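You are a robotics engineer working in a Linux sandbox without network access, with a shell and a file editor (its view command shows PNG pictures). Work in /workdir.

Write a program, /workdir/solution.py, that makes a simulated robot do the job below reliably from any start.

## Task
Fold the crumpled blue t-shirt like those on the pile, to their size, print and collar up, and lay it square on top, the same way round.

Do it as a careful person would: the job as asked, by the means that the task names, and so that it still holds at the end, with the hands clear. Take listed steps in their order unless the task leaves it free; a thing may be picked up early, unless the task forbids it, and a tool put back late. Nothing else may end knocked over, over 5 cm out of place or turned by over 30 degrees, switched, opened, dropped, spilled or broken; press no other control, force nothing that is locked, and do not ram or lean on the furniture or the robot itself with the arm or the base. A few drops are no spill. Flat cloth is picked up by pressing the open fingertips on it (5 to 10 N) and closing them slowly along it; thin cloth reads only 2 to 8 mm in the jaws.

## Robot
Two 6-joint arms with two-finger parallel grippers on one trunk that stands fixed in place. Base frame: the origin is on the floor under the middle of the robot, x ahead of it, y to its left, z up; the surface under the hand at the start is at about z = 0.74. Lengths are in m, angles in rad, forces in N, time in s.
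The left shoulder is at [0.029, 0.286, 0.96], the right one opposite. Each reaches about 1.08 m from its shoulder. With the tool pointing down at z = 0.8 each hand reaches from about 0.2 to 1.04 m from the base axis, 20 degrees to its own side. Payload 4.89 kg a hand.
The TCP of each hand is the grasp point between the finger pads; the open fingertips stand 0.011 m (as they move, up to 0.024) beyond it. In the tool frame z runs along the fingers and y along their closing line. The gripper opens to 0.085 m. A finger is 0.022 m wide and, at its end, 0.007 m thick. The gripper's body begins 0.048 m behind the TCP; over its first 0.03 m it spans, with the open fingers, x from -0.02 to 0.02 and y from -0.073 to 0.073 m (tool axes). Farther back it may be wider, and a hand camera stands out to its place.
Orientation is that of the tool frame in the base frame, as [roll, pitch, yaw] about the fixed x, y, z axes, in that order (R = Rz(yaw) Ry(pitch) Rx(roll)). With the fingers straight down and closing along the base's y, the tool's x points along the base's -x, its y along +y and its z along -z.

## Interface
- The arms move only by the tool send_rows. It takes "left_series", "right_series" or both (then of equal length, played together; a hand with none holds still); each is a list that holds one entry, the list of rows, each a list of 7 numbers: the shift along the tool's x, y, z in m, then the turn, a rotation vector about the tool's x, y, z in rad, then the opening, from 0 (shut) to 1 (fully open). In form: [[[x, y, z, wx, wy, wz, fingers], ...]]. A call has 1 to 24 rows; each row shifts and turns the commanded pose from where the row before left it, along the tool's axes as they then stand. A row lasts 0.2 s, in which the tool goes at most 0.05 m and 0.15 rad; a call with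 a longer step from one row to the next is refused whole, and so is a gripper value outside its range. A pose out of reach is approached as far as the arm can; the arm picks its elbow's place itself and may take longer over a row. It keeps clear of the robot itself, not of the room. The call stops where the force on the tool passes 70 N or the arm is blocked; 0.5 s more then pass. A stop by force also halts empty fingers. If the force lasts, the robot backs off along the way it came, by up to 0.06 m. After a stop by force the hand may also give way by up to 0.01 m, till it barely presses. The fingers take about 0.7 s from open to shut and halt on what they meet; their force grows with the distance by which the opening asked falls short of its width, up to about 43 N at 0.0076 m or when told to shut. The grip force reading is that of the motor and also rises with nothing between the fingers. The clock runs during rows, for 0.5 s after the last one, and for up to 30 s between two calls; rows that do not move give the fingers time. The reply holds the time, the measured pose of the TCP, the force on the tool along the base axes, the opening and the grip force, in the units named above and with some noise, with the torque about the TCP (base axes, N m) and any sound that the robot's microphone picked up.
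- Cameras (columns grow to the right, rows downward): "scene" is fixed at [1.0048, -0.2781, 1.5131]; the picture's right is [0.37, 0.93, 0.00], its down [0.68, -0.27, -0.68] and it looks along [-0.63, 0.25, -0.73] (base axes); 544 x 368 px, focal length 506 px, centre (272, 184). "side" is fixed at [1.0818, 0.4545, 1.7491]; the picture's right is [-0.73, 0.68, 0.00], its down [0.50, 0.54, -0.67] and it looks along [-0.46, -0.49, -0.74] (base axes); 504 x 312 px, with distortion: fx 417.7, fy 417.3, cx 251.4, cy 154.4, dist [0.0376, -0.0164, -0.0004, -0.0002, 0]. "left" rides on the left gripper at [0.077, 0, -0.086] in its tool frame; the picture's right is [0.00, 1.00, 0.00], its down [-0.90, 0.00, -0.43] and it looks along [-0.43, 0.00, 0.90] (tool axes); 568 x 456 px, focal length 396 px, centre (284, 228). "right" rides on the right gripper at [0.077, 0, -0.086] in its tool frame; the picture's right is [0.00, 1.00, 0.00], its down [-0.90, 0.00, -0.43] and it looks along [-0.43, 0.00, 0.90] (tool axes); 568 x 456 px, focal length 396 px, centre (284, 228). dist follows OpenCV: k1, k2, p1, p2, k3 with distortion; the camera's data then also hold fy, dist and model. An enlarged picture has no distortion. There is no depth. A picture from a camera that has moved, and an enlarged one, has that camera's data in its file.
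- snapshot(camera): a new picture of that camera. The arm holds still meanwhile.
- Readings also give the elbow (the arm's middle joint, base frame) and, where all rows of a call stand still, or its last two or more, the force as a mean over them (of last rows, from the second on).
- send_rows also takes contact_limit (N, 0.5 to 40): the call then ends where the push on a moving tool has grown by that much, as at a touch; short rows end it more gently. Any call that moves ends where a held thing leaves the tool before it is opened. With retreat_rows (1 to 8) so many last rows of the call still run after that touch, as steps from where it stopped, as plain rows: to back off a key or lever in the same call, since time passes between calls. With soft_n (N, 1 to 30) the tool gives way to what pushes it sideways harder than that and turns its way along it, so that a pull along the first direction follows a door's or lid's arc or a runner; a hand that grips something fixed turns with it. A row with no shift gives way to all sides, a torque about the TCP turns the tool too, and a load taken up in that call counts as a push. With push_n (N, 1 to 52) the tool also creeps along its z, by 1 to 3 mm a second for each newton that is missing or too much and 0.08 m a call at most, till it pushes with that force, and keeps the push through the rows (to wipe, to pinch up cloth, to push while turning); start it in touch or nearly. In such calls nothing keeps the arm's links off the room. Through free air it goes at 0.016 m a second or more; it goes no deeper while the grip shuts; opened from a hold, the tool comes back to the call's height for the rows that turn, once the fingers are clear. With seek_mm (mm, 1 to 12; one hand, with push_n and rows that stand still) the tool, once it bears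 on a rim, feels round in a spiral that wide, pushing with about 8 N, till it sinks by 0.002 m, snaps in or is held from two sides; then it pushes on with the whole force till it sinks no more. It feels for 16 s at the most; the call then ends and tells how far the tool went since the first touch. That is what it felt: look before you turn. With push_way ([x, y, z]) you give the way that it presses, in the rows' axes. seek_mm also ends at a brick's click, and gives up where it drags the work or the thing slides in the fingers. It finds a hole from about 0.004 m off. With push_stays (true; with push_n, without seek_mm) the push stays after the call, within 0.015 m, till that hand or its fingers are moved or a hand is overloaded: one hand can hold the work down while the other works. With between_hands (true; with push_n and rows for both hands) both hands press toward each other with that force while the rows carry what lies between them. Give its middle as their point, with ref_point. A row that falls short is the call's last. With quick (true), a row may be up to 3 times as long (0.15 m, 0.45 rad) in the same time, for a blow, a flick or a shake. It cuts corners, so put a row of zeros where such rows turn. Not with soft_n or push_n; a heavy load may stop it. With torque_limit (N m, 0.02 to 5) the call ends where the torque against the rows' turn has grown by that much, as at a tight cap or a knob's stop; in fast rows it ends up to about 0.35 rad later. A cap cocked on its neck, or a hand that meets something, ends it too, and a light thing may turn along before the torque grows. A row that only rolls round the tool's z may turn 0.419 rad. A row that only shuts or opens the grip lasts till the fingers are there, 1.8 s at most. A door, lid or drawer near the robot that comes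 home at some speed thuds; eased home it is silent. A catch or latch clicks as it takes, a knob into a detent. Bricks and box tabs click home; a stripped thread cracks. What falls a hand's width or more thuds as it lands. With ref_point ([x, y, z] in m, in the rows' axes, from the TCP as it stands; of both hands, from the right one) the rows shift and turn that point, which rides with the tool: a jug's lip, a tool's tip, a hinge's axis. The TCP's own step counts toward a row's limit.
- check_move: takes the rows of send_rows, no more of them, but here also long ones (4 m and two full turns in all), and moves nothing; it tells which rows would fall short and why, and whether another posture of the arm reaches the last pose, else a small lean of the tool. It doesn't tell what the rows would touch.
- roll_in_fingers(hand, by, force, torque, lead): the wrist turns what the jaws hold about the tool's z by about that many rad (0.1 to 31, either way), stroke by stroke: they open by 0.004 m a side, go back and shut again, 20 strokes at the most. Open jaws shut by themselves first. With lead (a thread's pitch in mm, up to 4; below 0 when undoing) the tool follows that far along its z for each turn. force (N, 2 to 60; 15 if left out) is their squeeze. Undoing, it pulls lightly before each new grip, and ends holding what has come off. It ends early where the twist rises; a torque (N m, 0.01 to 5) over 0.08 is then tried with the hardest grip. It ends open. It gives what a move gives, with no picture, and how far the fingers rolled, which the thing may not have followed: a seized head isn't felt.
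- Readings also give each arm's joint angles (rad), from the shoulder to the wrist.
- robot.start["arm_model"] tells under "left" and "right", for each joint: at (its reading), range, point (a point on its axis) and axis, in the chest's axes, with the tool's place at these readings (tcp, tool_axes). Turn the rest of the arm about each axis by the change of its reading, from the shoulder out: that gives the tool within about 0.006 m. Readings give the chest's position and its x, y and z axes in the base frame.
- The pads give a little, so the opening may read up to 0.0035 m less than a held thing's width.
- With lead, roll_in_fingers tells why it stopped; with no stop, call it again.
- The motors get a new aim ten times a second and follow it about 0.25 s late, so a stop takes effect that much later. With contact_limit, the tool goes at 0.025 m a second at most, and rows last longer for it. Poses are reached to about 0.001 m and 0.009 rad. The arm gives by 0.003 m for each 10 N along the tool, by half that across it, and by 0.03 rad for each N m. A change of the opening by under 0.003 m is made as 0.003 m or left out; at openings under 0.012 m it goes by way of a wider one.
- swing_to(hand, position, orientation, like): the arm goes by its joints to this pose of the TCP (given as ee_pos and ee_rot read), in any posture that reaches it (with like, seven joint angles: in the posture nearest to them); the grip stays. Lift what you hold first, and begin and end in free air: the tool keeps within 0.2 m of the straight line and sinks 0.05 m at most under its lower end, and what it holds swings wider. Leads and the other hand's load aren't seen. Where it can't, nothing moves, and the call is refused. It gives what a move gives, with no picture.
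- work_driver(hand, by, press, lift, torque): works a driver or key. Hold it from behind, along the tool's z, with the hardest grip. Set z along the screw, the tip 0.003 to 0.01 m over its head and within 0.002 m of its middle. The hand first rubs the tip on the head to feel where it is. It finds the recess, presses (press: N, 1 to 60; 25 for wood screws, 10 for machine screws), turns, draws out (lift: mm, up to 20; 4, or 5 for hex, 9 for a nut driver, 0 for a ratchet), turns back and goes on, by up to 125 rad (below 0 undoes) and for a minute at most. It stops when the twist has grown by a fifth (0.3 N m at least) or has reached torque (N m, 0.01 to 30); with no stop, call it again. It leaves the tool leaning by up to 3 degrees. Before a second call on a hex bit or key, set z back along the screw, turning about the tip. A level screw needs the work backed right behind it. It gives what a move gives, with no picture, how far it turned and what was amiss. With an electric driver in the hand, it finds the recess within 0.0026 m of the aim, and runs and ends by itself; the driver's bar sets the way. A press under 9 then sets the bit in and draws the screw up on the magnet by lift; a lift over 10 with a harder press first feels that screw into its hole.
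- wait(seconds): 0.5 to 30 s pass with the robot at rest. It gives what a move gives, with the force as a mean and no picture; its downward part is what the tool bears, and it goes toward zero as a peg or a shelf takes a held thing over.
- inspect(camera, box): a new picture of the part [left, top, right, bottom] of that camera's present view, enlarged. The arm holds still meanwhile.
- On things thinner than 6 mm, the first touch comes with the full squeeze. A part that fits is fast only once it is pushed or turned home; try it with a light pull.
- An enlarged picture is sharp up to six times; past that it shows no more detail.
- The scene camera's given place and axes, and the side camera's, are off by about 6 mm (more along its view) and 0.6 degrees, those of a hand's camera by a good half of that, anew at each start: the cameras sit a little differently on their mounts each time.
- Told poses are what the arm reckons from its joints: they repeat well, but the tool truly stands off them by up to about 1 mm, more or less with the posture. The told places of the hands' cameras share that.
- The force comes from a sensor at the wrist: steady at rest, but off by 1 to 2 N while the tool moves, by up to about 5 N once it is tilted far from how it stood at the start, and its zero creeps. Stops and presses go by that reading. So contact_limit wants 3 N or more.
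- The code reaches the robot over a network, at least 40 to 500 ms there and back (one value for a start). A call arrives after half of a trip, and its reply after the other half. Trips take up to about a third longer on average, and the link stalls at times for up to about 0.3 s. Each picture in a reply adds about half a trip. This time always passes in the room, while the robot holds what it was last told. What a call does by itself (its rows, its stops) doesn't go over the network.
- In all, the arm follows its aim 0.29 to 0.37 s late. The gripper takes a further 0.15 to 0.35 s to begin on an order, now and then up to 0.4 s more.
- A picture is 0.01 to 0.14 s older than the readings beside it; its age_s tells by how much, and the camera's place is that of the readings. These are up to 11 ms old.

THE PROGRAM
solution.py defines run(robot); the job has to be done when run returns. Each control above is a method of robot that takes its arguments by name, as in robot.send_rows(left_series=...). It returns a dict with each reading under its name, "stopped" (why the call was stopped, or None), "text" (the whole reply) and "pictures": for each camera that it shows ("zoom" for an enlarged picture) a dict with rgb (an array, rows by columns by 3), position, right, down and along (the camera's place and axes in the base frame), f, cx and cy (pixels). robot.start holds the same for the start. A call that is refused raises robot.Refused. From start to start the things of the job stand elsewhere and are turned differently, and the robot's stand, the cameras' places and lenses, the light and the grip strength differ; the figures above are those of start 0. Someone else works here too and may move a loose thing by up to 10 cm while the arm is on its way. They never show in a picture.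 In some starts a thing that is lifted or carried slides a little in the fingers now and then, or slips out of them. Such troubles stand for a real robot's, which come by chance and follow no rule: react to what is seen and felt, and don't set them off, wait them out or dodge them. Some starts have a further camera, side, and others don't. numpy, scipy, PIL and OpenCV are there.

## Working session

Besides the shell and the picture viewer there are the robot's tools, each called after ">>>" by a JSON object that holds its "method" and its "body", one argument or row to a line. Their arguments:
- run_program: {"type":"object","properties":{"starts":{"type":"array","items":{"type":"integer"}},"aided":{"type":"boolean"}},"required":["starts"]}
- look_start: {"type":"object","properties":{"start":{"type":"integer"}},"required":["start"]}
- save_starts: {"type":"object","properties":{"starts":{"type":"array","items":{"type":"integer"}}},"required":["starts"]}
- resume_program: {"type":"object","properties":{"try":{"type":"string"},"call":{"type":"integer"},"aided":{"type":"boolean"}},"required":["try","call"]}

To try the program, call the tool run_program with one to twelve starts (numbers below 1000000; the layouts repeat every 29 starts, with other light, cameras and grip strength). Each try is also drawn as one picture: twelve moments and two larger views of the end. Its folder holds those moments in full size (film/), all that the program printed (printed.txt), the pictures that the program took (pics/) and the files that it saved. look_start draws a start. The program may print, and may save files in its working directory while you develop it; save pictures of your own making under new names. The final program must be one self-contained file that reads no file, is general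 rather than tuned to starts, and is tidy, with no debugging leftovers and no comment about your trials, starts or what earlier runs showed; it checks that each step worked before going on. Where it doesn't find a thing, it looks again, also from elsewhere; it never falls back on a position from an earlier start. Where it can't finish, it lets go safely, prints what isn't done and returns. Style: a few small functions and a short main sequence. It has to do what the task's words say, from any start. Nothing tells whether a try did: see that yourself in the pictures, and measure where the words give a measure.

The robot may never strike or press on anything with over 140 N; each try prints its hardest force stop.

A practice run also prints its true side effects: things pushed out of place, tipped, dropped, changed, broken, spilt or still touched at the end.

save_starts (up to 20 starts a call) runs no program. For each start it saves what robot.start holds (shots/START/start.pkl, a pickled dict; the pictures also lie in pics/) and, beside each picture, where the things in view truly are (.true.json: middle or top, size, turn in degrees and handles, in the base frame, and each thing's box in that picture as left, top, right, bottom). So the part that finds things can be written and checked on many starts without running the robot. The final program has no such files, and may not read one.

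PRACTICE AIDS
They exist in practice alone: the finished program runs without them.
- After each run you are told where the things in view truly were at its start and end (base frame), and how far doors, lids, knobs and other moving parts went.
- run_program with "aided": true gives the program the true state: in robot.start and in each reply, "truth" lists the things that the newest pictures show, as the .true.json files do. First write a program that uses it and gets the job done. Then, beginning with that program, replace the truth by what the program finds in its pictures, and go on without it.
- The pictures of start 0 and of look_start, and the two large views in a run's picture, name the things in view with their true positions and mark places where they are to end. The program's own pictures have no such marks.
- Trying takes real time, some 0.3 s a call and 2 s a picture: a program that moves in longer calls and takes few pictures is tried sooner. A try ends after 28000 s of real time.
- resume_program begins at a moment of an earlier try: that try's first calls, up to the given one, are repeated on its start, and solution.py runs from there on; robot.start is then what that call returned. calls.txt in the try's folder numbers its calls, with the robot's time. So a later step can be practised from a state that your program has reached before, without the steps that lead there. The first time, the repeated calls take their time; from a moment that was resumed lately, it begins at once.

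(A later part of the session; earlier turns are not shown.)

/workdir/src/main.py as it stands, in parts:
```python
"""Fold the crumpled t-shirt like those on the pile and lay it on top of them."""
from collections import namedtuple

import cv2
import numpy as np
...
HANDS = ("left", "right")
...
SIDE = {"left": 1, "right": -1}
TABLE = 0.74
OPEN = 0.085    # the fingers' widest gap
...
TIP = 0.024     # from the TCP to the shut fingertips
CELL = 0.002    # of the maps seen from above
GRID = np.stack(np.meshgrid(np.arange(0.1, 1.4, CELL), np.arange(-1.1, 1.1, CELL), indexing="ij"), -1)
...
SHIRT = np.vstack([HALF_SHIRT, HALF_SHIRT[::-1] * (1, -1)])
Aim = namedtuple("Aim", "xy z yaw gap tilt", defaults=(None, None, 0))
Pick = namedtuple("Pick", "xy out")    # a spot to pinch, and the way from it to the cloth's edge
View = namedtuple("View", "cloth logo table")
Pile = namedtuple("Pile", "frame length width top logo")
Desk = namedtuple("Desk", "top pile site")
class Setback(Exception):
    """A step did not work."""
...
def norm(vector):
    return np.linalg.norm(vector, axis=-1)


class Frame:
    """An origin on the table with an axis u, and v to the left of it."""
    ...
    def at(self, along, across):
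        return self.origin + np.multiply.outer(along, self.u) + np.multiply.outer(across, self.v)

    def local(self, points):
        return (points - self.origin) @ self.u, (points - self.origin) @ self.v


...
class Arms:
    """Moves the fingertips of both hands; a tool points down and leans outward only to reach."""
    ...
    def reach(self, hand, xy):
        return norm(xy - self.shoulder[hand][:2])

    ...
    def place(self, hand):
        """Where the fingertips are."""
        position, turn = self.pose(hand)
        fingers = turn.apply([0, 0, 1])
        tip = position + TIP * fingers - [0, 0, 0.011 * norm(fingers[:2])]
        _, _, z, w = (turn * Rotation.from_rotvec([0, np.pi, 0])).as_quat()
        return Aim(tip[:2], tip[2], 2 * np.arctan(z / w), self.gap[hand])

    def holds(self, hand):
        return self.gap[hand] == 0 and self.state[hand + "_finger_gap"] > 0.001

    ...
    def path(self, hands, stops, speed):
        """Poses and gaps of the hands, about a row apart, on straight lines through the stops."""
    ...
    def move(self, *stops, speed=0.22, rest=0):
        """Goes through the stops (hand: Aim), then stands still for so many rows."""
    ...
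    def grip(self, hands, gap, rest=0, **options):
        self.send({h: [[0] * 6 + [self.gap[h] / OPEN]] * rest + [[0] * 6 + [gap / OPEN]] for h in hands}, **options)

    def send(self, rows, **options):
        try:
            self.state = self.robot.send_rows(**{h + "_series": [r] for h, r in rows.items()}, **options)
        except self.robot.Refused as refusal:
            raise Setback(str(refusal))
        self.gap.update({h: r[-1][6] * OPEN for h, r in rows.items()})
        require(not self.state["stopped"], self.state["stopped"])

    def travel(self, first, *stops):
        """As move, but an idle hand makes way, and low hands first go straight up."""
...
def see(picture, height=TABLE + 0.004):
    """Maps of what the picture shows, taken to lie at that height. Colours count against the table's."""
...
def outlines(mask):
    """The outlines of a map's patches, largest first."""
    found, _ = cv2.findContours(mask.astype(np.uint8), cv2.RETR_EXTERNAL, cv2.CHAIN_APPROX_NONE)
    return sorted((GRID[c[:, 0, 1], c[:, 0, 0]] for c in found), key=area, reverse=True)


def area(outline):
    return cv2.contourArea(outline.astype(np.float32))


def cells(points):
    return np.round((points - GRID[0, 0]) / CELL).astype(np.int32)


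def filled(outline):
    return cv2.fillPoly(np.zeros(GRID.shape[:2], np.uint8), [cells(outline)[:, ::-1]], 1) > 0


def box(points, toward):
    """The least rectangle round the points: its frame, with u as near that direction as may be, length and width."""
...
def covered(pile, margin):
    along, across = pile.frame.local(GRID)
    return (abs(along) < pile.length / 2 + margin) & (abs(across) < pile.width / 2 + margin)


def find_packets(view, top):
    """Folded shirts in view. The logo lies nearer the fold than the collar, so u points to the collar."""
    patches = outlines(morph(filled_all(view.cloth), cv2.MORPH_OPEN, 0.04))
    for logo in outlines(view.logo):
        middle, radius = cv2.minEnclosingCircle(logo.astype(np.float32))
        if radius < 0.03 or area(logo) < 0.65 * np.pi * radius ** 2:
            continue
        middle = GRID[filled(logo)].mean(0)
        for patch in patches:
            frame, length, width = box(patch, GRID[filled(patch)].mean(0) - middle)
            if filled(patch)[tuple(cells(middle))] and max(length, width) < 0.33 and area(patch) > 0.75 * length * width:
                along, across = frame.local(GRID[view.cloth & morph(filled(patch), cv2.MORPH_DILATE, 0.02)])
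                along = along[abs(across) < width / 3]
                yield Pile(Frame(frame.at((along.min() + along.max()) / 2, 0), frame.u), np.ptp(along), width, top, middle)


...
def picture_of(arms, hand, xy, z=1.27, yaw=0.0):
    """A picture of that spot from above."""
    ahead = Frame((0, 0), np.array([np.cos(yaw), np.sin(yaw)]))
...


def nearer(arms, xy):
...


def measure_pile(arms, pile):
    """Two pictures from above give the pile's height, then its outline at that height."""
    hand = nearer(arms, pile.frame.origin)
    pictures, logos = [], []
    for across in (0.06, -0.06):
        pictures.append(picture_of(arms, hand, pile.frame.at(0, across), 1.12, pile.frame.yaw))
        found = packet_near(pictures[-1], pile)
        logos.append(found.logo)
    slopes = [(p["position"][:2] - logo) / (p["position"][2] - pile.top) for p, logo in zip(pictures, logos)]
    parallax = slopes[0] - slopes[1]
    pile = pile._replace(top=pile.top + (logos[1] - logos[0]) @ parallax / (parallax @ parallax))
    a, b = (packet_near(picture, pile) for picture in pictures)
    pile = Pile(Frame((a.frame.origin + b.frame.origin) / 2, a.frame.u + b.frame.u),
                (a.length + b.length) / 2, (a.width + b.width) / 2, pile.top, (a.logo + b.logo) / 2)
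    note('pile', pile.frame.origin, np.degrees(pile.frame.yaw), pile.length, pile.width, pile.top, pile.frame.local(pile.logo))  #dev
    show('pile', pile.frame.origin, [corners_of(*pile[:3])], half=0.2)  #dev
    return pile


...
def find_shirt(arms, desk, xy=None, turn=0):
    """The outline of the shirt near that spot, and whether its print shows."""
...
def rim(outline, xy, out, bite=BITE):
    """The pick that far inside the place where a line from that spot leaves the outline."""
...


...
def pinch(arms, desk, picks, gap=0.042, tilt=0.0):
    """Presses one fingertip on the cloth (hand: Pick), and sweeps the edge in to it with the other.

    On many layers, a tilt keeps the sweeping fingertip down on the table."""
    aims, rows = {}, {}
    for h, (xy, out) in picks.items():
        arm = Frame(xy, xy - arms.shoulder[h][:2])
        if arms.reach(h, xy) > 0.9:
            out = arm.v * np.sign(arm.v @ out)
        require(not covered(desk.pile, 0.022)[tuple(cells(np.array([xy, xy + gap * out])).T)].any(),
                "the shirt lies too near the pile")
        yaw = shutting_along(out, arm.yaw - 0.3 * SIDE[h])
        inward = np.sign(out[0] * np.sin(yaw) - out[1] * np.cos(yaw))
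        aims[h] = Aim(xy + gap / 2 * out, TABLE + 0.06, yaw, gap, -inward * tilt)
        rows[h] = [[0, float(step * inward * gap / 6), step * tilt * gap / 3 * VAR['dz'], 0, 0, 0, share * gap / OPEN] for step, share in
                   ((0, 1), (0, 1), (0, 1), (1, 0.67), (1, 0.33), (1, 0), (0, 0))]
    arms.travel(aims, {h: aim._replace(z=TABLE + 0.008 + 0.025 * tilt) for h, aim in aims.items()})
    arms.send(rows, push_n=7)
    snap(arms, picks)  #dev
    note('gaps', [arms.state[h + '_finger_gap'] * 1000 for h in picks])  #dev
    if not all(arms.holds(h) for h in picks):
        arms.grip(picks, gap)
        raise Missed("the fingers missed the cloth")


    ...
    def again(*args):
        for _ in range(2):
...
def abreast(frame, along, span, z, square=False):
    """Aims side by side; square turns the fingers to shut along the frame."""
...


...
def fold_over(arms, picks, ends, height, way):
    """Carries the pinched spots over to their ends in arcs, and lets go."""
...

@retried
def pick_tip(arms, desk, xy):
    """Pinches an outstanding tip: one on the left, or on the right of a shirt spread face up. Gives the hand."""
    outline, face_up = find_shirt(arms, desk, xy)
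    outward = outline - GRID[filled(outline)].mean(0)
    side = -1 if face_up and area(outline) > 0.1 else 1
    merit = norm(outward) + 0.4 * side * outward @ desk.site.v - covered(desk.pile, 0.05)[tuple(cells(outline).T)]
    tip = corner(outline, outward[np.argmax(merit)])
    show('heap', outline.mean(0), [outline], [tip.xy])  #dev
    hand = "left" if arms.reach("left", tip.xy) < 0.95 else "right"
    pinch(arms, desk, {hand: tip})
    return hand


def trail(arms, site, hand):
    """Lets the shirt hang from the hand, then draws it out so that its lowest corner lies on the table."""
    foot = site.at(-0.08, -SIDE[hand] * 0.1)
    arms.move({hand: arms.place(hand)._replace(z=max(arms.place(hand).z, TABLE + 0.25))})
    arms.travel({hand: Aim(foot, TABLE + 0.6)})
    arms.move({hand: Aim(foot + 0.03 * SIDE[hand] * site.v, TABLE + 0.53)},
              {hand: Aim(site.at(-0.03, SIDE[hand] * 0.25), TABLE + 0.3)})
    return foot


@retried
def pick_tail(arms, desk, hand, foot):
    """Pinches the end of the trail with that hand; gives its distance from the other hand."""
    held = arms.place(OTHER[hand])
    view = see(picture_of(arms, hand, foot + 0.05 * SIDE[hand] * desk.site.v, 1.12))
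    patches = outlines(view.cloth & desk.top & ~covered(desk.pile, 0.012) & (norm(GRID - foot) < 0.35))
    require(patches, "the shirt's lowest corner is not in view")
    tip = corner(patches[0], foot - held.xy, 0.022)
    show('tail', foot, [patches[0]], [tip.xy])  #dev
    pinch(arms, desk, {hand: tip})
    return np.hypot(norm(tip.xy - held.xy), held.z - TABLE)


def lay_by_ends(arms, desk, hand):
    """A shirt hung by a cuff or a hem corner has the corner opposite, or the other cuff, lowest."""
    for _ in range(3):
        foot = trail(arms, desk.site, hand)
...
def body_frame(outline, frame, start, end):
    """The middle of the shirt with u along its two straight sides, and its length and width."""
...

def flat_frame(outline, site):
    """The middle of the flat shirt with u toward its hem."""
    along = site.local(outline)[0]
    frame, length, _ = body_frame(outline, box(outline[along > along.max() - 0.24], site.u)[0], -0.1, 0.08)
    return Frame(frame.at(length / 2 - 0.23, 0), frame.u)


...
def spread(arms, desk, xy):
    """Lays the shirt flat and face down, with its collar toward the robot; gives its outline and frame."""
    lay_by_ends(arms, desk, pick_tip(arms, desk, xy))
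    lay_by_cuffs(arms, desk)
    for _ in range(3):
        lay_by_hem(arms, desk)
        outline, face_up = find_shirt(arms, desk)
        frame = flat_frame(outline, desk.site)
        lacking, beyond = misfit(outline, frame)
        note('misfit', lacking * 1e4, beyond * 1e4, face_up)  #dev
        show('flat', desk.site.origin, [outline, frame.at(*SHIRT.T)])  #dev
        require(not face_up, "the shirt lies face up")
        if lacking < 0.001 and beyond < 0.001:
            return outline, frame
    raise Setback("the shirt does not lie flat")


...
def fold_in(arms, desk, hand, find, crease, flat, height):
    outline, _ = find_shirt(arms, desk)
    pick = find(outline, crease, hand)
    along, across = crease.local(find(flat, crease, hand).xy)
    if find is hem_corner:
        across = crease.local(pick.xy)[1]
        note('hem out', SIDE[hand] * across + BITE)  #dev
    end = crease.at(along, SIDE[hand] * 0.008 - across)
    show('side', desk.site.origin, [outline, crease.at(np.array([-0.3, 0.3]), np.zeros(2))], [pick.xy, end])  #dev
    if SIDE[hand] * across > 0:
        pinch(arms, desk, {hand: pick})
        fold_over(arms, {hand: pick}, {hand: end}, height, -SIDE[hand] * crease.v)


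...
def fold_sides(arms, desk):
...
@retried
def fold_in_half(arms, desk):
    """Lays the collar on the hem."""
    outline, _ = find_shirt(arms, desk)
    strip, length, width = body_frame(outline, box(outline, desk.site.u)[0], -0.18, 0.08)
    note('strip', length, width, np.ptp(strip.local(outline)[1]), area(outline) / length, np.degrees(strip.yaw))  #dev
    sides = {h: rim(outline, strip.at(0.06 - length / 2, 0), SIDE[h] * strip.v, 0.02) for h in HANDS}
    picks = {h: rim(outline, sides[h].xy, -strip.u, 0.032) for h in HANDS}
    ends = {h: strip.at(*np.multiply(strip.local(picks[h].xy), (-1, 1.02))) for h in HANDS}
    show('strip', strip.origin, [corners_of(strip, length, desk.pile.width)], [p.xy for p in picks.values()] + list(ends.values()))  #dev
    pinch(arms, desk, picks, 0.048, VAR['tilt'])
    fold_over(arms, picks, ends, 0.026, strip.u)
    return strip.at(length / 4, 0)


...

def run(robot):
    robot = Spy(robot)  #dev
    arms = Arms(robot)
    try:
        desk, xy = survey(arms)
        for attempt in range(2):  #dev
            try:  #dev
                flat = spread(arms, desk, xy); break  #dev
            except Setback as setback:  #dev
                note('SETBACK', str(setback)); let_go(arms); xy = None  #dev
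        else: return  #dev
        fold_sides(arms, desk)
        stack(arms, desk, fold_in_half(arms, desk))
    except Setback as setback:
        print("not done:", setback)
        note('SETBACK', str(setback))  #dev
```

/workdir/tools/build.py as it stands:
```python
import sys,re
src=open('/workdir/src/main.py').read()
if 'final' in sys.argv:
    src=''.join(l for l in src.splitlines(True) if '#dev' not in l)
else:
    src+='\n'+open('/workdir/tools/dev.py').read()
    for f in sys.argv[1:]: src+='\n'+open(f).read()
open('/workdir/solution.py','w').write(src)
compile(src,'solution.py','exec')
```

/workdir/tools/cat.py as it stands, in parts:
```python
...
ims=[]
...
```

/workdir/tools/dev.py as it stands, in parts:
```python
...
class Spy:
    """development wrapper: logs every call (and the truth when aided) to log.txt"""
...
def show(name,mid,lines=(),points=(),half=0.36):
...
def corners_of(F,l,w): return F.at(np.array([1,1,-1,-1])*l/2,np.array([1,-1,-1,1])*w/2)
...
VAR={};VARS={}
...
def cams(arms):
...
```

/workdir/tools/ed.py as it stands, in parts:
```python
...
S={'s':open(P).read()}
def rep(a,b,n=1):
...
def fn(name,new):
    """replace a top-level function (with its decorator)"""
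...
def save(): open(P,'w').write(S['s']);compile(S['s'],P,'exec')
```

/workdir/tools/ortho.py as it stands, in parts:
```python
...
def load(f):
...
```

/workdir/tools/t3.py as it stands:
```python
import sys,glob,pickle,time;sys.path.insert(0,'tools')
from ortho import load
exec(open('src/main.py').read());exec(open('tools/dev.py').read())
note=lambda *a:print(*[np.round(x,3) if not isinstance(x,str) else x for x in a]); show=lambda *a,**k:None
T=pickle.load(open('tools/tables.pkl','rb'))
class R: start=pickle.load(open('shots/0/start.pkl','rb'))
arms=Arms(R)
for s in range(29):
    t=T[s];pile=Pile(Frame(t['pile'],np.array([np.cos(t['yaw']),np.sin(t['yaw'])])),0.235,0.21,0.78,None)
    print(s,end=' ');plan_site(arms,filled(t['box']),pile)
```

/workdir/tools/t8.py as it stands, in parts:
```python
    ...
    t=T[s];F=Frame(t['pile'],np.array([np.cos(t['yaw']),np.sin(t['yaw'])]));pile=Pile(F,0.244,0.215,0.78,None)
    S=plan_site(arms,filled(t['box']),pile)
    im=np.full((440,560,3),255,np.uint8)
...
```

```bash
cd /workdir; cat > /tmp/e.py <<'EOF'
import sys; sys.path.insert(0,'tools')
from ed import *
rep('''from collections import namedtuple
''','''from collections import namedtuple
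from contextlib import suppress
''')
rep('''CELL = 0.002    # of''','''TILT = 0.22     # of the tool, to pinch up many layers
REACH = 1.05    # from a shoulder, for a hand that carries the folded shirt
ATTEMPTS = 10
CELL = 0.002    # of''')
rep('''Pile = namedtuple("Pile", "frame length width top logo")''','''Packet = namedtuple("Packet", "frame length width top logo")''')
rep('yield Pile(','yield Packet(')
rep('''    pile = Pile(Frame((a.frame.origin + b.frame.origin) / 2, a.frame.u + b.frame.u),
                (a.length''','''    pile = Packet(Frame((a.frame.origin + b.frame.origin) / 2, a.frame.u + b.frame.u),
                  (a.length''')
rep(" * VAR['dz']","")
fn('brush','')
fn('survey','''
def survey(arms, known):
    """Finds the table, the pile and the loose shirt; a shirt that is nowhere else lies on the known pile."""
    table = cloth = np.zeros(GRID.shape[:2], bool)
    packets = [known.pile] if known else []
    for x, y in ((0.42, 0.3), (0.3, 0.25), (0.55, 0.2), (0.45, 0.45)):
        arms.travel({h: Aim(np.array([x, SIDE[h] * y]), 1.34, 0.0, OPEN) for h in HANDS})
        for hand in HANDS:
            picture = arms.robot.snapshot(camera=hand)["pictures"][hand]
            view = see(picture)
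            for patch in outlines(view.table)[:1]:
                table = table | filled(patch)
            cloth = cloth | view.cloth
            packets += find_packets(see(picture, TABLE + 0.04), TABLE + 0.04)
        if packets and table.any():
            top = filled(cv2.convexHull(GRID[table].astype(np.float32))[:, 0])
            pile = known.pile if known else max(packets, key=lambda p: min(p.length, p.width))
            loose = outlines(cloth & top & ~covered(pile, 0.05))
            if loose and area(loose[0]) > 0.015:
                with suppress(Setback):
                    pile = measure_pile(arms, pile)
                return Desk(top, pile, plan_site(arms, top, pile)), loose[0].mean(0)
    require(known, "the shirt and the pile were not both found")
    return known, None
''')
fn('plan_site','''
def room(free, spots, shape):
    """How clear of the bounds of the free map a shape's points stay at each of those spots."""
    under = cells(spots[:, None] + shape).clip(0, np.array(free.shape) - 1) + 1
    clearance = cv2.distanceTransform(np.pad(free, 1).astype(np.uint8), cv2.DIST_L2, 5) * CELL
    return clearance[under[..., 0], under[..., 1]].min(1)


def plan_site(arms, top, pile):
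    """Where the flat shirt lies clear of the pile and the table's edge, with little stretch of the arms."""
    edges = Frame((0, 0), box(GRID[top], np.array([1, 0]))[0].u)
    spots = GRID[230:-150:5, 150:-150:5].reshape(-1, 2)
    shirt = edges.at(*np.vstack([SHIRT, SHIRT / 2, SHIRT * (1, 0), SHIRT * (-0.9, 0.9)]).T)
    clear = room(top & ~covered(pile, 0.02), spots, shirt)
    strain = np.max([arms.reach(h, spots + edges.at(0.22, SIDE[h] * 0.06)) for h in HANDS], 0)
    best = np.argmin(strain + 3 * np.maximum(strain - 0.92, 0) - 2 * np.minimum(clear, 0.06) + 9 * (clear < 0.02))
    require(clear[best] >= 0.02, "there is no room to spread the shirt")
    note('site', spots[best], np.degrees(edges.yaw), strain[best], clear[best])  #dev
    return Frame(spots[best], edges.u)
''')
fn('flat_frame','''
def neck(outline, frame):
    """The middle between the collar's two tips."""
    along, across = frame.local(outline)
    tips = [outline[np.argmin(along + (abs(across - side * 0.055) > 0.04))] for side in (1, -1)]
    note('neck', frame.local(np.mean(tips, 0))[1], norm(tips[0] - tips[1]), (tips[0] - tips[1]) @ frame.u)  #dev
    return np.mean(tips, 0)


def flat_frame(outline, site):
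    """The middle of the flat shirt, with u from its neck to its hem."""
    along = site.local(outline)[0]
    body, length, _ = body_frame(outline, box(outline[along > along.max() - 0.24], site.u)[0], -0.1, 0.08)
    hem = Frame(body.at(length / 2, 0), body.at(length / 2, 0) - neck(outline, body))
    return Frame(hem.at(-0.23, 0), hem.u)
''')
rep('''    """Lays the shirt flat and face down, with its collar toward the robot; gives its outline and frame."""''','''    """Lays the shirt flat and face down, with its collar toward the robot."""''')
rep('''            return outline, frame
    raise Setback("the shirt does not lie flat")''','''            return
    raise Setback("the shirt does not lie flat")''')
rep('''        across = crease.local(pick.xy)[1]
''','''        along, across = along - 0.006, crease.local(pick.xy)[1] - SIDE[hand] * 0.008
''')
fn('fold_in_half','''
@retried
def fold_in_half(arms, desk):
    """Lays the collar on the hem; gives the place of the packet."""
    outline, _ = find_shirt(arms, desk)
    strip, length, width = body_frame(outline, box(outline, desk.site.u)[0], -0.18, 0.08)
    collar = Frame(neck(outline, strip), strip.u)
    note('strip', length, width, np.ptp(strip.local(outline)[1]), area(outline) / length, np.degrees(strip.yaw))  #dev
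    picks = {h: rim(outline, collar.at(0.06, SIDE[h] * 0.078), -strip.u, 0.032) for h in HANDS}
    along = np.mean([strip.local(pick.xy)[0] for pick in picks.values()])
    ends = {h: strip.at(-along, SIDE[h] * 0.079) for h in HANDS}
    show('strip', strip.origin, [corners_of(strip, length, desk.pile.width)], [p.xy for p in picks.values()] + list(ends.values()))  #dev
    require(length > 0.46 and abs(width - desk.pile.width) < 0.018 and abs(strip.local(collar.origin)[1]) < 0.014
            and np.ptp(strip.local(outline)[1]) < desk.pile.width + 0.025, "the sides are not folded straight")
    pinch(arms, desk, picks, 0.048, TILT)
    fold_over(arms, picks, ends, 0.026, strip.u)
    return strip.at(length / 4, 0)


# ---------------------------------------------------------------- stacking

def find_packet(arms, desk, xy):
    """The outline and the measures of the folded shirt, seen by the camera that measures the pile."""
    view = see(picture_of(arms, nearer(arms, desk.pile.frame.origin), xy, 1.12), TABLE + 0.012)
    patches = outlines(view.cloth & desk.top & ~covered(desk.pile, 0.012))
    require(patches, "the folded shirt is not in view")
    frame, length, width = body_frame(patches[0], box(patches[0], desk.site.u)[0], -0.085, 0.07)
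    along = frame.local(patches[0])[0]
    packet = Packet(Frame(frame.at((along.min() + along.max()) / 2, 0), frame.u), np.ptp(along), width, None, None)
    note('packet', packet.length, width, np.ptp(frame.local(patches[0])[1]), area(patches[0]) / packet.length / width)  #dev
    show('packet', frame.origin, [corners_of(*packet[:3])], half=0.2)  #dev
    require(neat(view, patches[0], desk.pile._replace(frame=packet.frame)), "the shirt is not folded neatly")
    return patches[0], packet


def neat(view, outline, pile):
    """Whether that outline is like the pile's, with the logo round and in the middle."""
    along, across = pile.frame.local(outline)
    ends = np.array([-along.min(), along.max()]) - pile.length / 2
    sides = np.array([across.max(), -across.min()]) - pile.width / 2
    logos = outlines(view.logo & filled(outline))
    if not logos:
        return False
    roundness = area(logos[0]) / np.pi / cv2.minEnclosingCircle(logos[0].astype(np.float32))[1] ** 2
    logo = pile.frame.local(GRID[filled(logos[0])].mean(0))
    note('neat', ends, sides, roundness, area(logos[0]) * 1e4, logo)  #dev
    return np.all(abs(np.hstack([ends, sides])) < 0.02) and roundness > 0.72 and abs(logo[1]) < 0.016 and abs(logo[0] + 0.022) < 0.02


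def plan_stand(arms, desk, packet):
    """The nearest place for the pile at which both hands reach over its far end."""
    pile = desk.pile
    along, across = np.mgrid[-0.3:0.3:61j, -0.3:0.3:61j].reshape(2, -1)
    spots = pile.frame.at(along, across)
    edge = pile.frame.at(*np.mgrid[-1:2, -1:2].reshape(2, -1) * [[pile.length / 2], [pile.width / 2]]) - pile.frame.origin
    strain = np.max([arms.reach(h, pile.frame.at(along + 0.14, across + SIDE[h] * 0.08)) for h in HANDS], 0)
    blocked = (room(desk.top & ~covered(packet, 0.05), spots, edge) < 0.005) & (np.hypot(along, across) > 0.005)
    return spots[np.argmin(abs(along) + abs(across) + 10 * np.maximum(strain - REACH, 0) + 9 * blocked)]


def slide(arms, pile, xy):
    """Pushes the pile along its own axes to that spot, with both fingertips low at its side."""
    hand, middle = nearer(arms, pile.frame.origin), pile.frame.origin
    for axis, size in ((pile.frame.u, pile.length), (pile.frame.v, pile.width)):
        distance = (xy - middle) @ axis
        if abs(distance) > 0.005:
            way = np.sign(distance) * axis
            yaw = pile.frame.yaw + np.pi / 2 * (way @ pile.frame.v)
            start, end = middle - (size / 2 + 0.05) * way, middle + (abs(distance) - size / 2 - 0.012) * way
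            arms.travel({hand: Aim(start, TABLE + 0.16, yaw, OPEN)}, {hand: Aim(start, TABLE - 0.004, yaw)})
            arms.move({hand: Aim(end, TABLE - 0.004, yaw)}, {hand: Aim(end - 0.03 * way, TABLE + 0.01, yaw)},
                      {hand: Aim(end - 0.03 * way, TABLE + 0.16, yaw)}, speed=0.1)
            middle = middle + distance * axis
    return pile._replace(frame=Frame(middle, pile.frame.u))
''')
fn('stack','''
@retried
def carry(arms, desk, xy):
    """Lifts the packet by the ends of its fold, and brushes it down on the pile."""
    outline, (packet, length, width, *_) = find_packet(arms, desk, xy)
    pile, top, span = desk.pile.frame, desk.pile.top, width - 0.044
    fold = np.mean([packet.local(rim(outline, packet.at(0, side * span / 2), -packet.u, 0.032).xy)[0] for side in (1, -1)])
    pinch(arms, desk, {h: Pick(packet.at(fold, SIDE[h] * span / 2), -packet.u) for h in HANDS}, 0.052, TILT)
    arms.move(abreast(packet, -0.07, span, TABLE + 0.12, True),
              abreast(packet, 0.0, span, top + length + 0.02, True),
              abreast(pile, 0.14, span, top + length + 0.02, True), speed=0.16, rest=2)
    cams(arms)  #dev
    arms.move(*(abreast(pile, along, span, top + height, True) for along, height in
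                ((0.12, length - 0.03), (0.04, length - 0.08), (-0.06, 0.07), (fold + 0.009, 0.028))), speed=0.12)
    arms.grip(HANDS, 0.034)


def find_stack(arms, pile):
    """What shows of the pile with the shirt on it, and its outline."""
    picture = picture_of(arms, nearer(arms, pile.frame.origin), pile.frame.origin, 1.2, pile.frame.yaw)
    view = see(picture, pile.top + 0.01)
    patches = outlines(view.cloth & covered(pile, 0.2))
    require(patches, "the pile is not in view")
    show('final', pile.frame.origin, [corners_of(*pile[:3])], half=0.2)  #dev
    cams(arms)  #dev
    return view, patches[0]


def stack(arms, desk, xy):
    """Lays the packet on the pile. A pile beyond one hand's reach is slid nearer for that, and back."""
    home = pile = measure_pile(arms, desk.pile)
    stand = plan_stand(arms, desk._replace(pile=home), find_packet(arms, desk._replace(pile=home), xy)[1])
    note('stand', home.frame.local(stand))  #dev
    try:
        if norm(stand - home.frame.origin) > 0.005:
            pile = slide(arms, home, stand)
            pile = measure_pile(arms, pile)
        carry(arms, desk._replace(pile=pile), xy)
        require(neat(*find_stack(arms, pile), pile), "the shirt does not lie square on the pile")
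    finally:
        let_go(arms, desk.site)
        if pile is not home:
            pile = slide(arms, pile, home.frame.origin)
            neat(*find_stack(arms, pile), pile)  #dev


def take_off(arms, desk):
    """Takes the shirt off the pile again."""
    hand = nearer(arms, desk.pile.frame.origin)
    aim = Aim(desk.pile.frame.origin, desk.pile.top + 0.12, desk.pile.frame.yaw, 0.06)
    arms.travel({hand: aim}, {hand: aim._replace(z=desk.pile.top + 0.035)})
    arms.send({hand: [[0] * 6 + [gap / OPEN] for gap in (0.06, 0.06, 0.06, 0.04, 0.02, 0, 0)]}, push_n=6)
    require(arms.holds(hand), "the shirt was not found")
    let_go(arms, desk.site)
''')
fn('let_go','''
def let_go(arms, site):
    """Puts down on the site whatever the hands hold."""
    holding = [h for h in HANDS if arms.holds(h)]
    with suppress(Setback):
        for hand in holding[1:]:
            arms.grip([hand], 0.04)
        for hand in holding[:1]:
            held = arms.place(hand)
            back = held.xy + (site.origin - held.xy) * 0.15
            arms.move({hand: Aim(back, max(held.z, TABLE + 0.4), held.yaw)})
            arms.travel({hand: Aim(site.origin, TABLE + 0.55)}, {hand: Aim(site.origin, TABLE + 0.08)})
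    if any(arms.gap[h] == 0 for h in HANDS):
        arms.grip(HANDS, 0.04)
''')
fn('run','''
def run(robot):
    robot = Spy(robot)  #dev
    arms, desk = Arms(robot), None
    for _ in range(ATTEMPTS):
        try:
            desk, xy = survey(arms, desk)
            if xy is None:
                take_off(arms, desk)
            spread(arms, desk, xy)
            fold_sides(arms, desk)
            stack(arms, desk, fold_in_half(arms, desk))
            return
        except Setback as setback:
            print(setback)
            note('SETBACK', str(setback))  #dev
            with suppress(Setback):
                let_go(arms, desk and desk.site)
                arms.travel({h: Aim(np.array([0.45, SIDE[h] * 0.3]), 1.1) for h in HANDS})
    print("not done: the shirt does not lie neatly folded on the pile")
''')
save()
EOF
python /tmp/e.py; sed -i 's/Pile(/Packet(/' tools/res.py tools/t3.py tools/t7.py tools/t8.py
cat > src/v.py <<'EOF'
VAR.update(snap=1)
ATTEMPTS=2
SOFT=("the sides are not folded straight","the shirt is not folded neatly","the shirt does not lie square on the pile")
_require=require
def require(c,t):
    if not c and t in SOFT: note('GATE',t)
    else: _require(c,t)
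EOF
cat > tools/t9.py <<'EOF'
import sys,glob,pickle,time;sys.path.insert(0,'tools')
exec(open('src/main.py').read());exec(open('tools/dev.py').read())
note=lambda *a:None; show=lambda *a,**k:None
T=pickle.load(open('tools/tables.pkl','rb'))
class R: start=pickle.load(open('shots/0/start.pkl','rb'))
arms=Arms(R)
for s in range(29):
    t=T[s];F=Frame(t['pile'],np.array([np.cos(t['yaw']),np.sin(t['yaw'])]));pile=Packet(F,0.239,0.206,0.78,None)
    top=filled(t['box']);S=plan_site(arms,top,pile);pk=Packet(Frame(S.at(0.11,0),S.u),0.245,0.21,None,None)
    out=[]
    for REACH in (1.05,1.0):
        st=plan_stand(arms,Desk(top,pile,S),pk);out.append((np.round(F.local(st),2).tolist(),round(float(arms.reach('left',st+F.at(0.14,0.08)-F.origin)),2)))
    print(s,S.origin.round(2),out)
EOF
python tools/t9.py
```

```text
0 [0.67 0.09] [([0.0, 0.0], 0.96), ([0.0, 0.0], 0.96)]
1 [0.76 0.15] [([-0.05, 0.0], 1.05), ([-0.11, -0.0], 1.0)]
2 [0.56 0.13] [([0.0, 0.0], 0.89), ([0.0, 0.0], 0.89)]
3 [0.61 0.25] [([0.0, 0.0], 0.85), ([0.0, 0.0], 0.85)]
4 [0.68 0.01] [([-0.08, -0.0], 1.05), ([-0.13, 0.02], 0.99)]
5 [0.72 0.11] [([-0.06, -0.0], 1.05), ([-0.11, -0.0], 1.0)]
6 [0.77 0.  ] [([-0.19, -0.0], 1.04), ([-0.22, 0.05], 1.0)]
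7 [0.67 0.05] [([0.0, 0.0], 0.96), ([0.0, 0.0], 0.96)]
8 [0.76 0.09] [([-0.07, -0.0], 1.05), ([-0.11, 0.06], 0.99)]
9 [0.72 0.  ] [([-0.0, 0.03], 1.04), ([0.0, 0.08], 1.0)]
10 [0.62 0.16] [([0.0, 0.0], 0.89), ([0.0, 0.0], 0.89)]
11 [0.67 0.08] [([0.0, 0.0], 1.04), ([-0.05, -0.0], 1.0)]
12 [0.6  0.13] [([0.0, 0.0], 0.86), ([0.0, 0.0], 0.86)]
13 [0.6  0.06] [([0.0, 0.0], 1.03), ([-0.04, -0.0], 1.0)]
14 [0.67 0.27] [([0.0, 0.0], 0.83), ([0.0, 0.0], 0.83)]
15 [0.57 0.16] [([0.0, 0.0], 0.93), ([0.0, 0.0], 0.93)]
16 [0.56 0.11] [([0.0, 0.0], 0.92), ([0.0, 0.0], 0.92)]
17 [0.56 0.  ] [([0.0, 0.0], 0.9), ([0.0, 0.0], 0.9)]
18 [0.67 0.13] [([0.0, 0.0], 0.94), ([0.0, 0.0], 0.94)]
19 [0.61 0.  ] [([-0.1, 0.12], 1.05), ([-0.15, 0.14], 1.0)]
20 [0.67 0.13] [([0.0, 0.0], 0.96), ([0.0, 0.0], 0.96)]
21 [0.56 0.1 ] [([0.0, 0.0], 0.86), ([0.0, 0.0], 0.86)]
22 [0.87 0.2 ] [([0.0, 0.0], 0.89), ([0.0, 0.0], 0.89)]
23 [0.72 0.  ] [([-0.02, 0.03], 1.05), ([0.0, 0.11], 1.0)]
24 [0.6  0.13] [([0.0, 0.0], 0.95), ([0.0, 0.0], 0.95)]
25 [0.56 0.06] [([0.0, 0.0], 0.86), ([0.0, 0.0], 0.86)]
26 [0.76 0.02] [([-0.09, 0.06], 1.05), ([-0.12, 0.12], 0.99)]
27 [0.65 0.  ] [([0.0, 0.12], 1.05), ([0.0, 0.17], 1.0)]
28 [0.57 0.19] [([0.0, 0.0], 0.86), ([0.0, 0.0], 0.86)]
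```

```bash
cd /workdir; python tools/build.py src/v.py
```

```text
(no output)
```

>>> {"method": "run_program", "body": {
  "starts": [29,40,34,48,35,56]
}}

```text
start 29: the program ran to its end; ended at 277 s after 130 calls; force stops 0; side effects: none; picture: runs/031_start29/film.png
truly, at the start (base frame, m): blue t-shirt middle [0.599, -0.056, 0.766], its own corners (two of the hem, then the upper outer ends) [[0.547, -0.086, 0.746], [0.567, -0.036, 0.742], [0.613, -0.088, 0.741], [0.579, 0.088, 0.747]], the middle of its top edge [0.634, -0.013, 0.742], 20% lying open; folded blue t-shirt middle [0.606, -0.32, 0.771], turned -93.0 degrees; folded blue t-shirt middle [0.603, -0.331, 0.75], turned -96.0 degrees
truly, at the end (base frame, m): blue t-shirt middle [0.594, -0.318, 0.794], its own corners (two of the hem, then the upper outer ends) [[0.707, -0.298, 0.797], [0.713, -0.377, 0.791], [0.618, -0.296, 0.788], [0.581, -0.237, 0.79]], the middle of its top edge [0.708, -0.333, 0.794], 27% lying open

start 40: the program ran to its end; ended at 252 s after 131 calls; force stops 0; side effects: none; picture: runs/031_start40/film.png
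truly, at the start (base frame, m): blue t-shirt middle [0.621, -0.065, 0.766], its own corners (two of the hem, then the upper outer ends) [[0.562, -0.066, 0.746], [0.604, -0.032, 0.742], [0.618, -0.1, 0.741], [0.674, 0.071, 0.747]], the middle of its top edge [0.673, -0.045, 0.742], 20% lying open; folded blue t-shirt middle [0.665, -0.344, 0.771], turned -101.0 degrees; folded blue t-shirt middle [0.662, -0.358, 0.75], turned -103.0 degrees
truly, at the end (base frame, m): blue t-shirt middle [0.655, -0.35, 0.792], its own corners (two of the hem, then the upper outer ends) [[0.79, -0.308, 0.799], [0.724, -0.489, 0.757], [0.683, -0.379, 0.787], [0.71, -0.317, 0.79]], the middle of its top edge [0.769, -0.381, 0.783], 31% lying open

start 34: the program ran to its end; ended at 216 s after 123 calls; force stops 0; side effects: none; picture: runs/031_start34/film.png
truly, at the start (base frame, m): blue t-shirt middle [0.635, 0.08, 0.766], its own corners (two of the hem, then the upper outer ends) [[0.575, 0.071, 0.746], [0.613, 0.11, 0.742], [0.636, 0.045, 0.741], [0.67, 0.222, 0.747]], the middle of its top edge [0.683, 0.107, 0.742], 21% lying open; folded blue t-shirt middle [0.733, -0.302, 0.771], turned -120.0 degrees; folded blue t-shirt middle [0.728, -0.303, 0.75], turned -122.0 degrees
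truly, at the end (base frame, m): blue t-shirt middle [0.729, -0.306, 0.792], its own corners (two of the hem, then the upper outer ends) [[0.878, -0.295, 0.791], [0.756, -0.448, 0.782], [0.702, -0.344, 0.796], [0.784, -0.287, 0.786]], the middle of its top edge [0.822, -0.383, 0.782], 32% lying open

start 48: the program ran to its end; ended at 290 s after 165 calls; force stops 0; side effects: none; picture: runs/031_start48/film.png
truly, at the start (base frame, m): blue t-shirt middle [0.569, -0.249, 0.766], its own corners (two of the hem, then the upper outer ends) [[0.521, -0.284, 0.746], [0.536, -0.232, 0.742], [0.587, -0.279, 0.741], [0.533, -0.107, 0.747]], the middle of its top edge [0.599, -0.202, 0.742], 20% lying open; folded blue t-shirt middle [0.587, -0.627, 0.771], turned -101.0 degrees; folded blue t-shirt middle [0.584, -0.64, 0.75], turned -104.0 degrees
truly, at the end (base frame, m): blue t-shirt middle [0.456, 0.009, 0.751], its own corners (two of the hem, then the upper outer ends) [[0.496, 0.02, 0.762], [0.413, -0.297, 0.758], [0.613, -0.024, 0.746], [0.567, 0.214, 0.75]], the middle of its top edge [0.443, 0.196, 0.759], 41% lying open
stopped in row 5 (left hand): the held thing left the tool; the commanded pose is now the measured one
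the hem does not show
not done: the shirt does not lie neatly folded on the pile

start 35: the program ran to its end; ended at 183 s after 97 calls; force stops 0; side effects: none; picture: runs/031_start35/film.png
truly, at the start (base frame, m): blue t-shirt middle [0.716, -0.032, 0.766], its own corners (two of the hem, then the upper outer ends) [[0.656, -0.035, 0.746], [0.697, 0.0, 0.742], [0.713, -0.067, 0.741], [0.765, 0.105, 0.747]], the middle of its top edge [0.767, -0.01, 0.742], 20% lying open; folded blue t-shirt middle [0.839, -0.382, 0.771], turned -114.0 degrees; folded blue t-shirt middle [0.834, -0.383, 0.75], turned -117.0 degrees
truly, at the end (base frame, m): blue t-shirt middle [0.744, 0.005, 0.744], its own corners (two of the hem, then the upper outer ends) [[0.995, -0.168, 0.744], [0.994, 0.16, 0.743], [0.647, 0.192, 0.741], [0.655, -0.231, 0.741]], the middle of its top edge [0.518, 0.001, 0.742], 94% lying open
the shirt lies too near the pile
the shirt lies face up
not done: the shirt does not lie neatly folded on the pile

start 56: the program ran to its end; ended at 300 s after 142 calls; force stops 0; side effects: none; picture: runs/031_start56/film.png
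truly, at the start (base frame, m): blue t-shirt middle [0.561, -0.326, 0.766], its own corners (two of the hem, then the upper outer ends) [[0.502, -0.331, 0.746], [0.541, -0.295, 0.742], [0.56, -0.361, 0.741], [0.604, -0.186, 0.747]], the middle of its top edge [0.611, -0.301, 0.742], 20% lying open; folded blue t-shirt middle [0.685, -0.603, 0.771], turned -70.0 degrees; folded blue t-shirt middle [0.688, -0.606, 0.75], turned -73.0 degrees
truly, at the end (base frame, m): blue t-shirt middle [0.675, -0.605, 0.797], its own corners (two of the hem, then the upper outer ends) [[0.749, -0.542, 0.786], [0.804, -0.628, 0.791], [0.684, -0.674, 0.795], [0.652, -0.546, 0.791]], the middle of its top edge [0.787, -0.579, 0.796], 28% lying open
```

```bash
cd /workdir; python tools/notes.py 031 | cut -c1-200 | grep -v "stretch\|hem?\|gaps"
```

```text
== runs/031_start29
    >> layout 0 {'snap': 1}
   #7 t=None >> pile [0.602,-0.315] -4.643 0.239 0.207 0.78 [-0.035,0.005]
   #7 t=None >> site [0.67,0.1] -0.0 0.949 0.024000000208616257
   #30 t=None >> cuffs 0.489
   #61 t=None >> body 0.348 0.488 -2.62 -1.877
   #61 t=None >> neck 0.009 0.11 -0.004
   #61 t=None >> misfit 0.0 0.0 False
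   #65 t=None >> aim 0.002 -0.003
   #67 t=None >> body 0.348 0.488 -2.677 -2.224
   #67 t=None >> neck 0.009 0.11 -0.005
   #67 t=None >> flat at [0.909,0.277] [0.888,-0.067]
   #77 t=None >> hem out 0.058
   #93 t=None >> hem out 0.057
   #101 t=None >> body 0.2 0.49 -3.869 -5.509
   #101 t=None >> neck -0.004 0.11 -0.009
   #101 t=None >> strip 0.49 0.2 0.21 0.194 -4.689
   #112 t=None >> pile [0.602,-0.316] -3.842 0.24 0.208 0.779 [-0.035,0.007]
   #114 t=None >> body 0.2 0.233 -5.106 -2.768
   #114 t=None >> packet 0.242 0.2 0.208 0.922
   #114 t=None >> neat [0.001,0.001] [0.0,0.0] 0.788 47.76 [-0.037,0.002]
   #114 t=None >> stand [0.0,0.0]
   #116 t=None >> body 0.2 0.233 -5.106 -2.56
   #116 t=None >> packet 0.242 0.2 0.208 0.923
   #116 t=None >> neat [0.001,0.001] [0.0,-0.0] 0.789 47.84 [-0.037,0.002]
   #130 t=None >> neat [0.001,0.01] [0.009,0.01] 0.9 56.6 [-0.027,-0.001]
== runs/031_start34
    >> layout 8 {'snap': 1}
   #7 t=None >> pile [0.73,-0.303] -31.807 0.243 0.212 0.77 [-0.036,0.005]
   #7 t=None >> site [0.71,0.11] 0.0 0.989 0.019999999552965164
   #48 t=None >> body 0.346 0.476 -0.629 0.098
   #48 t=None >> neck 0.008 0.108 -0.001
   #48 t=None >> misfit 0.0 0.0 False
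   #52 t=None >> aim -0.004 0.002
   #54 t=None >> body 0.346 0.478 -0.521 -0.077
   #54 t=None >> neck 0.006 0.106 -0.003
   #54 t=None >> flat at [0.943,0.282] [0.937,-0.062]
   #64 t=None >> hem out 0.047
   #80 t=None >> hem out 0.026
   #82 t=None >> body 0.21 0.474 2.635 -3.396
   #82 t=None >> neck -0.007 0.11 -0.001
   #82 t=None >> strip 0.474 0.21 0.239 0.209 -0.38
   #82 t=None >> GATE the sides are not folded straight
   #93 t=None >> pile [0.728,-0.303] -30.964 0.241 0.209 0.774 [-0.036,0.006]
   #95 t=None >> body 0.226 0.226 5.745 4.357
   #95 t=None >> packet 0.24 0.226 0.23 0.919
   #95 t=None >> neat [-0.0,-0.0] [0.01,0.011] 0.913 57.26 [-0.024,-0.013]
   #95 t=None >> stand [-0.06,0.0]
   #101 t=None >> pile [0.681,-0.273] -33.5 0.235 0.211 0.774 [-0.04,0.007]
   #103 t=None >> body 0.226 0.226 5.533 4.529
   #103 t=None >> packet 0.24 0.226 0.231 0.921
   #103 t=None >> neat [0.003,0.003] [0.01,0.01] 0.912 57.38 [-0.024,-0.013]
   #117 t=None >> neat [0.001,0.022] [0.014,0.02] 0.891 59.0 [-0.007,-0.016]
   #117 t=None >> GATE the shirt does not lie square on the pile
   #123 t=None >> neat [0.008,0.017] [0.018,0.018] 0.888 59.44 [-0.012,-0.014]
== runs/031_start35
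    >> layout 24 {'snap': 1}
   #7 t=None >> pile [0.83,-0.376] -26.565 0.238 0.208 0.774 [-0.034,0.006]
   #7 t=None >> site [0.76,0.0] -0.0 0.988 0.02500000037252903
   #32 t=None >> SETBACK the shirt lies too near the pile
   #40 t=None >> pile [0.83,-0.376] -26.236 0.238 0.207 0.772 [-0.035,0.006]
   #40 t=None >> site [0.76,0.0] -0.0 0.988 0.026000000536441803
   #65 t=None >> cuffs 0.462
   #96 t=None >> body 0.344 0.484 -1.966 -0.729
   #96 t=None >> neck 0.003 0.084 -0.002
   #96 t=None >> misfit 0.0 0.0 True
   #96 t=None >> SETBACK the shirt lies face up
== runs/031_start40
    >> layout 16 {'snap': 1}
   #7 t=None >> pile [0.657,-0.349] -11.755 0.239 0.208 0.781 [-0.035,0.007]
   #7 t=None >> site [0.67,0.08] -0.0 0.939 0.020999999716877937
   #31 t=None >> cuffs 0.481
   #62 t=None >> body 0.345 0.488 -0.0 -0.574
   #62 t=None >> neck -0.001 0.11 -0.003
   #62 t=None >> misfit 0.0 0.0 False
   #66 t=None >> aim 0.002 -0.001
   #68 t=None >> body 0.344 0.488 -0.0 -0.618
   #68 t=None >> neck -0.001 0.11 -0.003
   #68 t=None >> flat at [0.901,0.245] [0.899,-0.099]
   #78 t=None >> hem out 0.054
   #94 t=None >> hem out 0.041
   #102 t=None >> body 0.213 0.488 1.64 -3.802
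   #102 t=None >> neck 0.001 0.11 -0.004
   #102 t=None >> strip 0.488 0.213 0.229 0.206 -1.081
   #113 t=None >> pile [0.657,-0.349] -11.31 0.239 0.207 0.782 [-0.035,0.008]
   #115 t=None >> body 0.238 0.233 4.09 1.412
   #115 t=None >> packet 0.241 0.238 0.255 0.935
   #115 t=None >> neat [0.001,0.001] [0.029,0.019] 0.874 56.7 [-0.028,0.004]
   #115 t=None >> GATE the shirt is not folded neatly
   #115 t=None >> stand [0.0,0.0]
   #117 t=None >> body 0.238 0.232 4.253 1.166
   #117 t=None >> packet 0.24 0.238 0.255 0.934
   #117 t=None >> neat [0.001,0.001] [0.029,0.019] 0.875 56.86 [-0.028,0.004]
   #117 t=None >> GATE the shirt is not folded neatly
   #131 t=None >> neat [0.002,0.016] [0.016,0.03] 0.878 58.96 [-0.018,-0.001]
   #131 t=None >> GATE the shirt does not lie square on the pile
== runs/031_start48
    >> layout 19 {'snap': 1}
   #7 t=None >> pile [0.581,-0.628] -10.386 0.24 0.206 0.771 [-0.034,0.01]
   #7 t=None >> site [0.6,0.0] -0.0 0.841 0.06400000303983688
   #47 t=None >> body 0.343 0.472 -0.973 0.732
   #47 t=None >> neck 0.006 0.106 -0.002
   #47 t=None >> misfit 0.0 0.0 False
   #51 t=None >> aim -0.009 0.002
   #53 t=None >> body 0.343 0.47 -0.982 0.762
   #53 t=None >> neck 0.006 0.11 -0.0
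   #53 t=None >> flat at [0.824,0.17] [0.82,-0.174]
   #63 t=None >> hem out 0.032
   #79 t=None >> hem out 0.056
   #87 t=None >> body 0.202 0.475 -0.339 -1.7
   #87 t=None >> neck 0.003 0.106 -0.004
   #87 t=None >> strip 0.475 0.202 0.221 0.199 -1.019
   #92 t=158.3 real=11/544 send_rows [24]  STOP:stopped in row 5 (left hand): the held thing left the tool; the commanded pose is now the measured one L [0.412, 0.0816, 0.8287] F[-0.3, 0.1, -0.1] gap 
   #92 t=158.3 >> SETBACK stopped in row 5 (left hand): the held thing left the tool; the commanded pose is now the measured one
   #104 t=None >> pile [0.582,-0.627] -12.328 0.239 0.207 0.772 [-0.035,0.007]
   #104 t=None >> site [0.6,0.0] -0.0 0.841 0.06400000303983688
   #148 t=None >> cuffs 0.457
   #164 t=None >> SETBACK the hem does not show
== runs/031_start56
    >> layout 19 {'snap': 1}
   #7 t=None >> pile [0.681,-0.605] 18.435 0.238 0.208 0.771 [-0.035,0.006]
   #7 t=None >> site [0.66,0.0] -0.0 0.895 0.06400000303983688
   #30 t=None >> cuffs 0.486
   #61 t=None >> body 0.344 0.484 -2.355 -0.233
   #61 t=None >> neck 0.003 0.112 -0.003
   #61 t=None >> misfit 0.0 0.0 False
   #65 t=None >> aim 0.002 -0.001
   #67 t=None >> body 0.344 0.484 -2.316 -0.837
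   #67 t=None >> neck 0.001 0.112 -0.003
   #67 t=None >> flat at [0.892,0.17] [0.882,-0.174]
   #77 t=None >> hem out 0.051
   #93 t=None >> hem out 0.059
   #101 t=None >> body 0.208 0.48 0.309 -1.394
   #101 t=None >> neck 0.001 0.108 -0.001
   #101 t=None >> strip 0.48 0.208 0.223 0.203 -0.542
   #112 t=None >> pile [0.68,-0.605] 18.435 0.24 0.208 0.771 [-0.036,0.006]
   #114 t=None >> body 0.214 0.229 0.013 -3.479
   #114 t=None >> packet 0.244 0.214 0.222 0.925
   #114 t=None >> neat [0.002,0.002] [0.006,0.008] 0.87 50.32 [-0.041,-0.004]
   #114 t=None >> stand [0.0,0.12]
   #120 t=None >> pile [0.635,-0.494] 21.962 0.239 0.208 0.773 [-0.036,0.005]
   #122 t=None >> body 0.214 0.229 0.045 -3.198
   #122 t=None >> packet 0.242 0.214 0.222 0.932
   #122 t=None >> neat [0.001,0.001] [0.005,0.009] 0.869 50.2 [-0.04,-0.004]
   #136 t=None >> neat [0.002,0.029] [0.006,0.019] 0.849 54.02 [-0.021,-0.008]
   #136 t=None >> GATE the shirt does not lie square on the pile
   #142 t=None >> neat [0.009,0.016] [0.016,0.018] 0.829 53.18 [-0.03,0.001]
```

```bash
cd /workdir; f=""; for s in 29 34 40 56; do f="$f $(ls runs/031_start$s/d*flat.png | tail -1) $(ls runs/031_start$s/d*strip.png | tail -1) $(ls runs/031_start$s/d*packet.png | tail -1) $(ls runs/031_start$s/d*final.png | head -1) $(ls runs/031_start$s/d*final.png | tail -1)"; done; python tools/cat.py view/a.png 5 390 $f
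```

```text
(no output)
```

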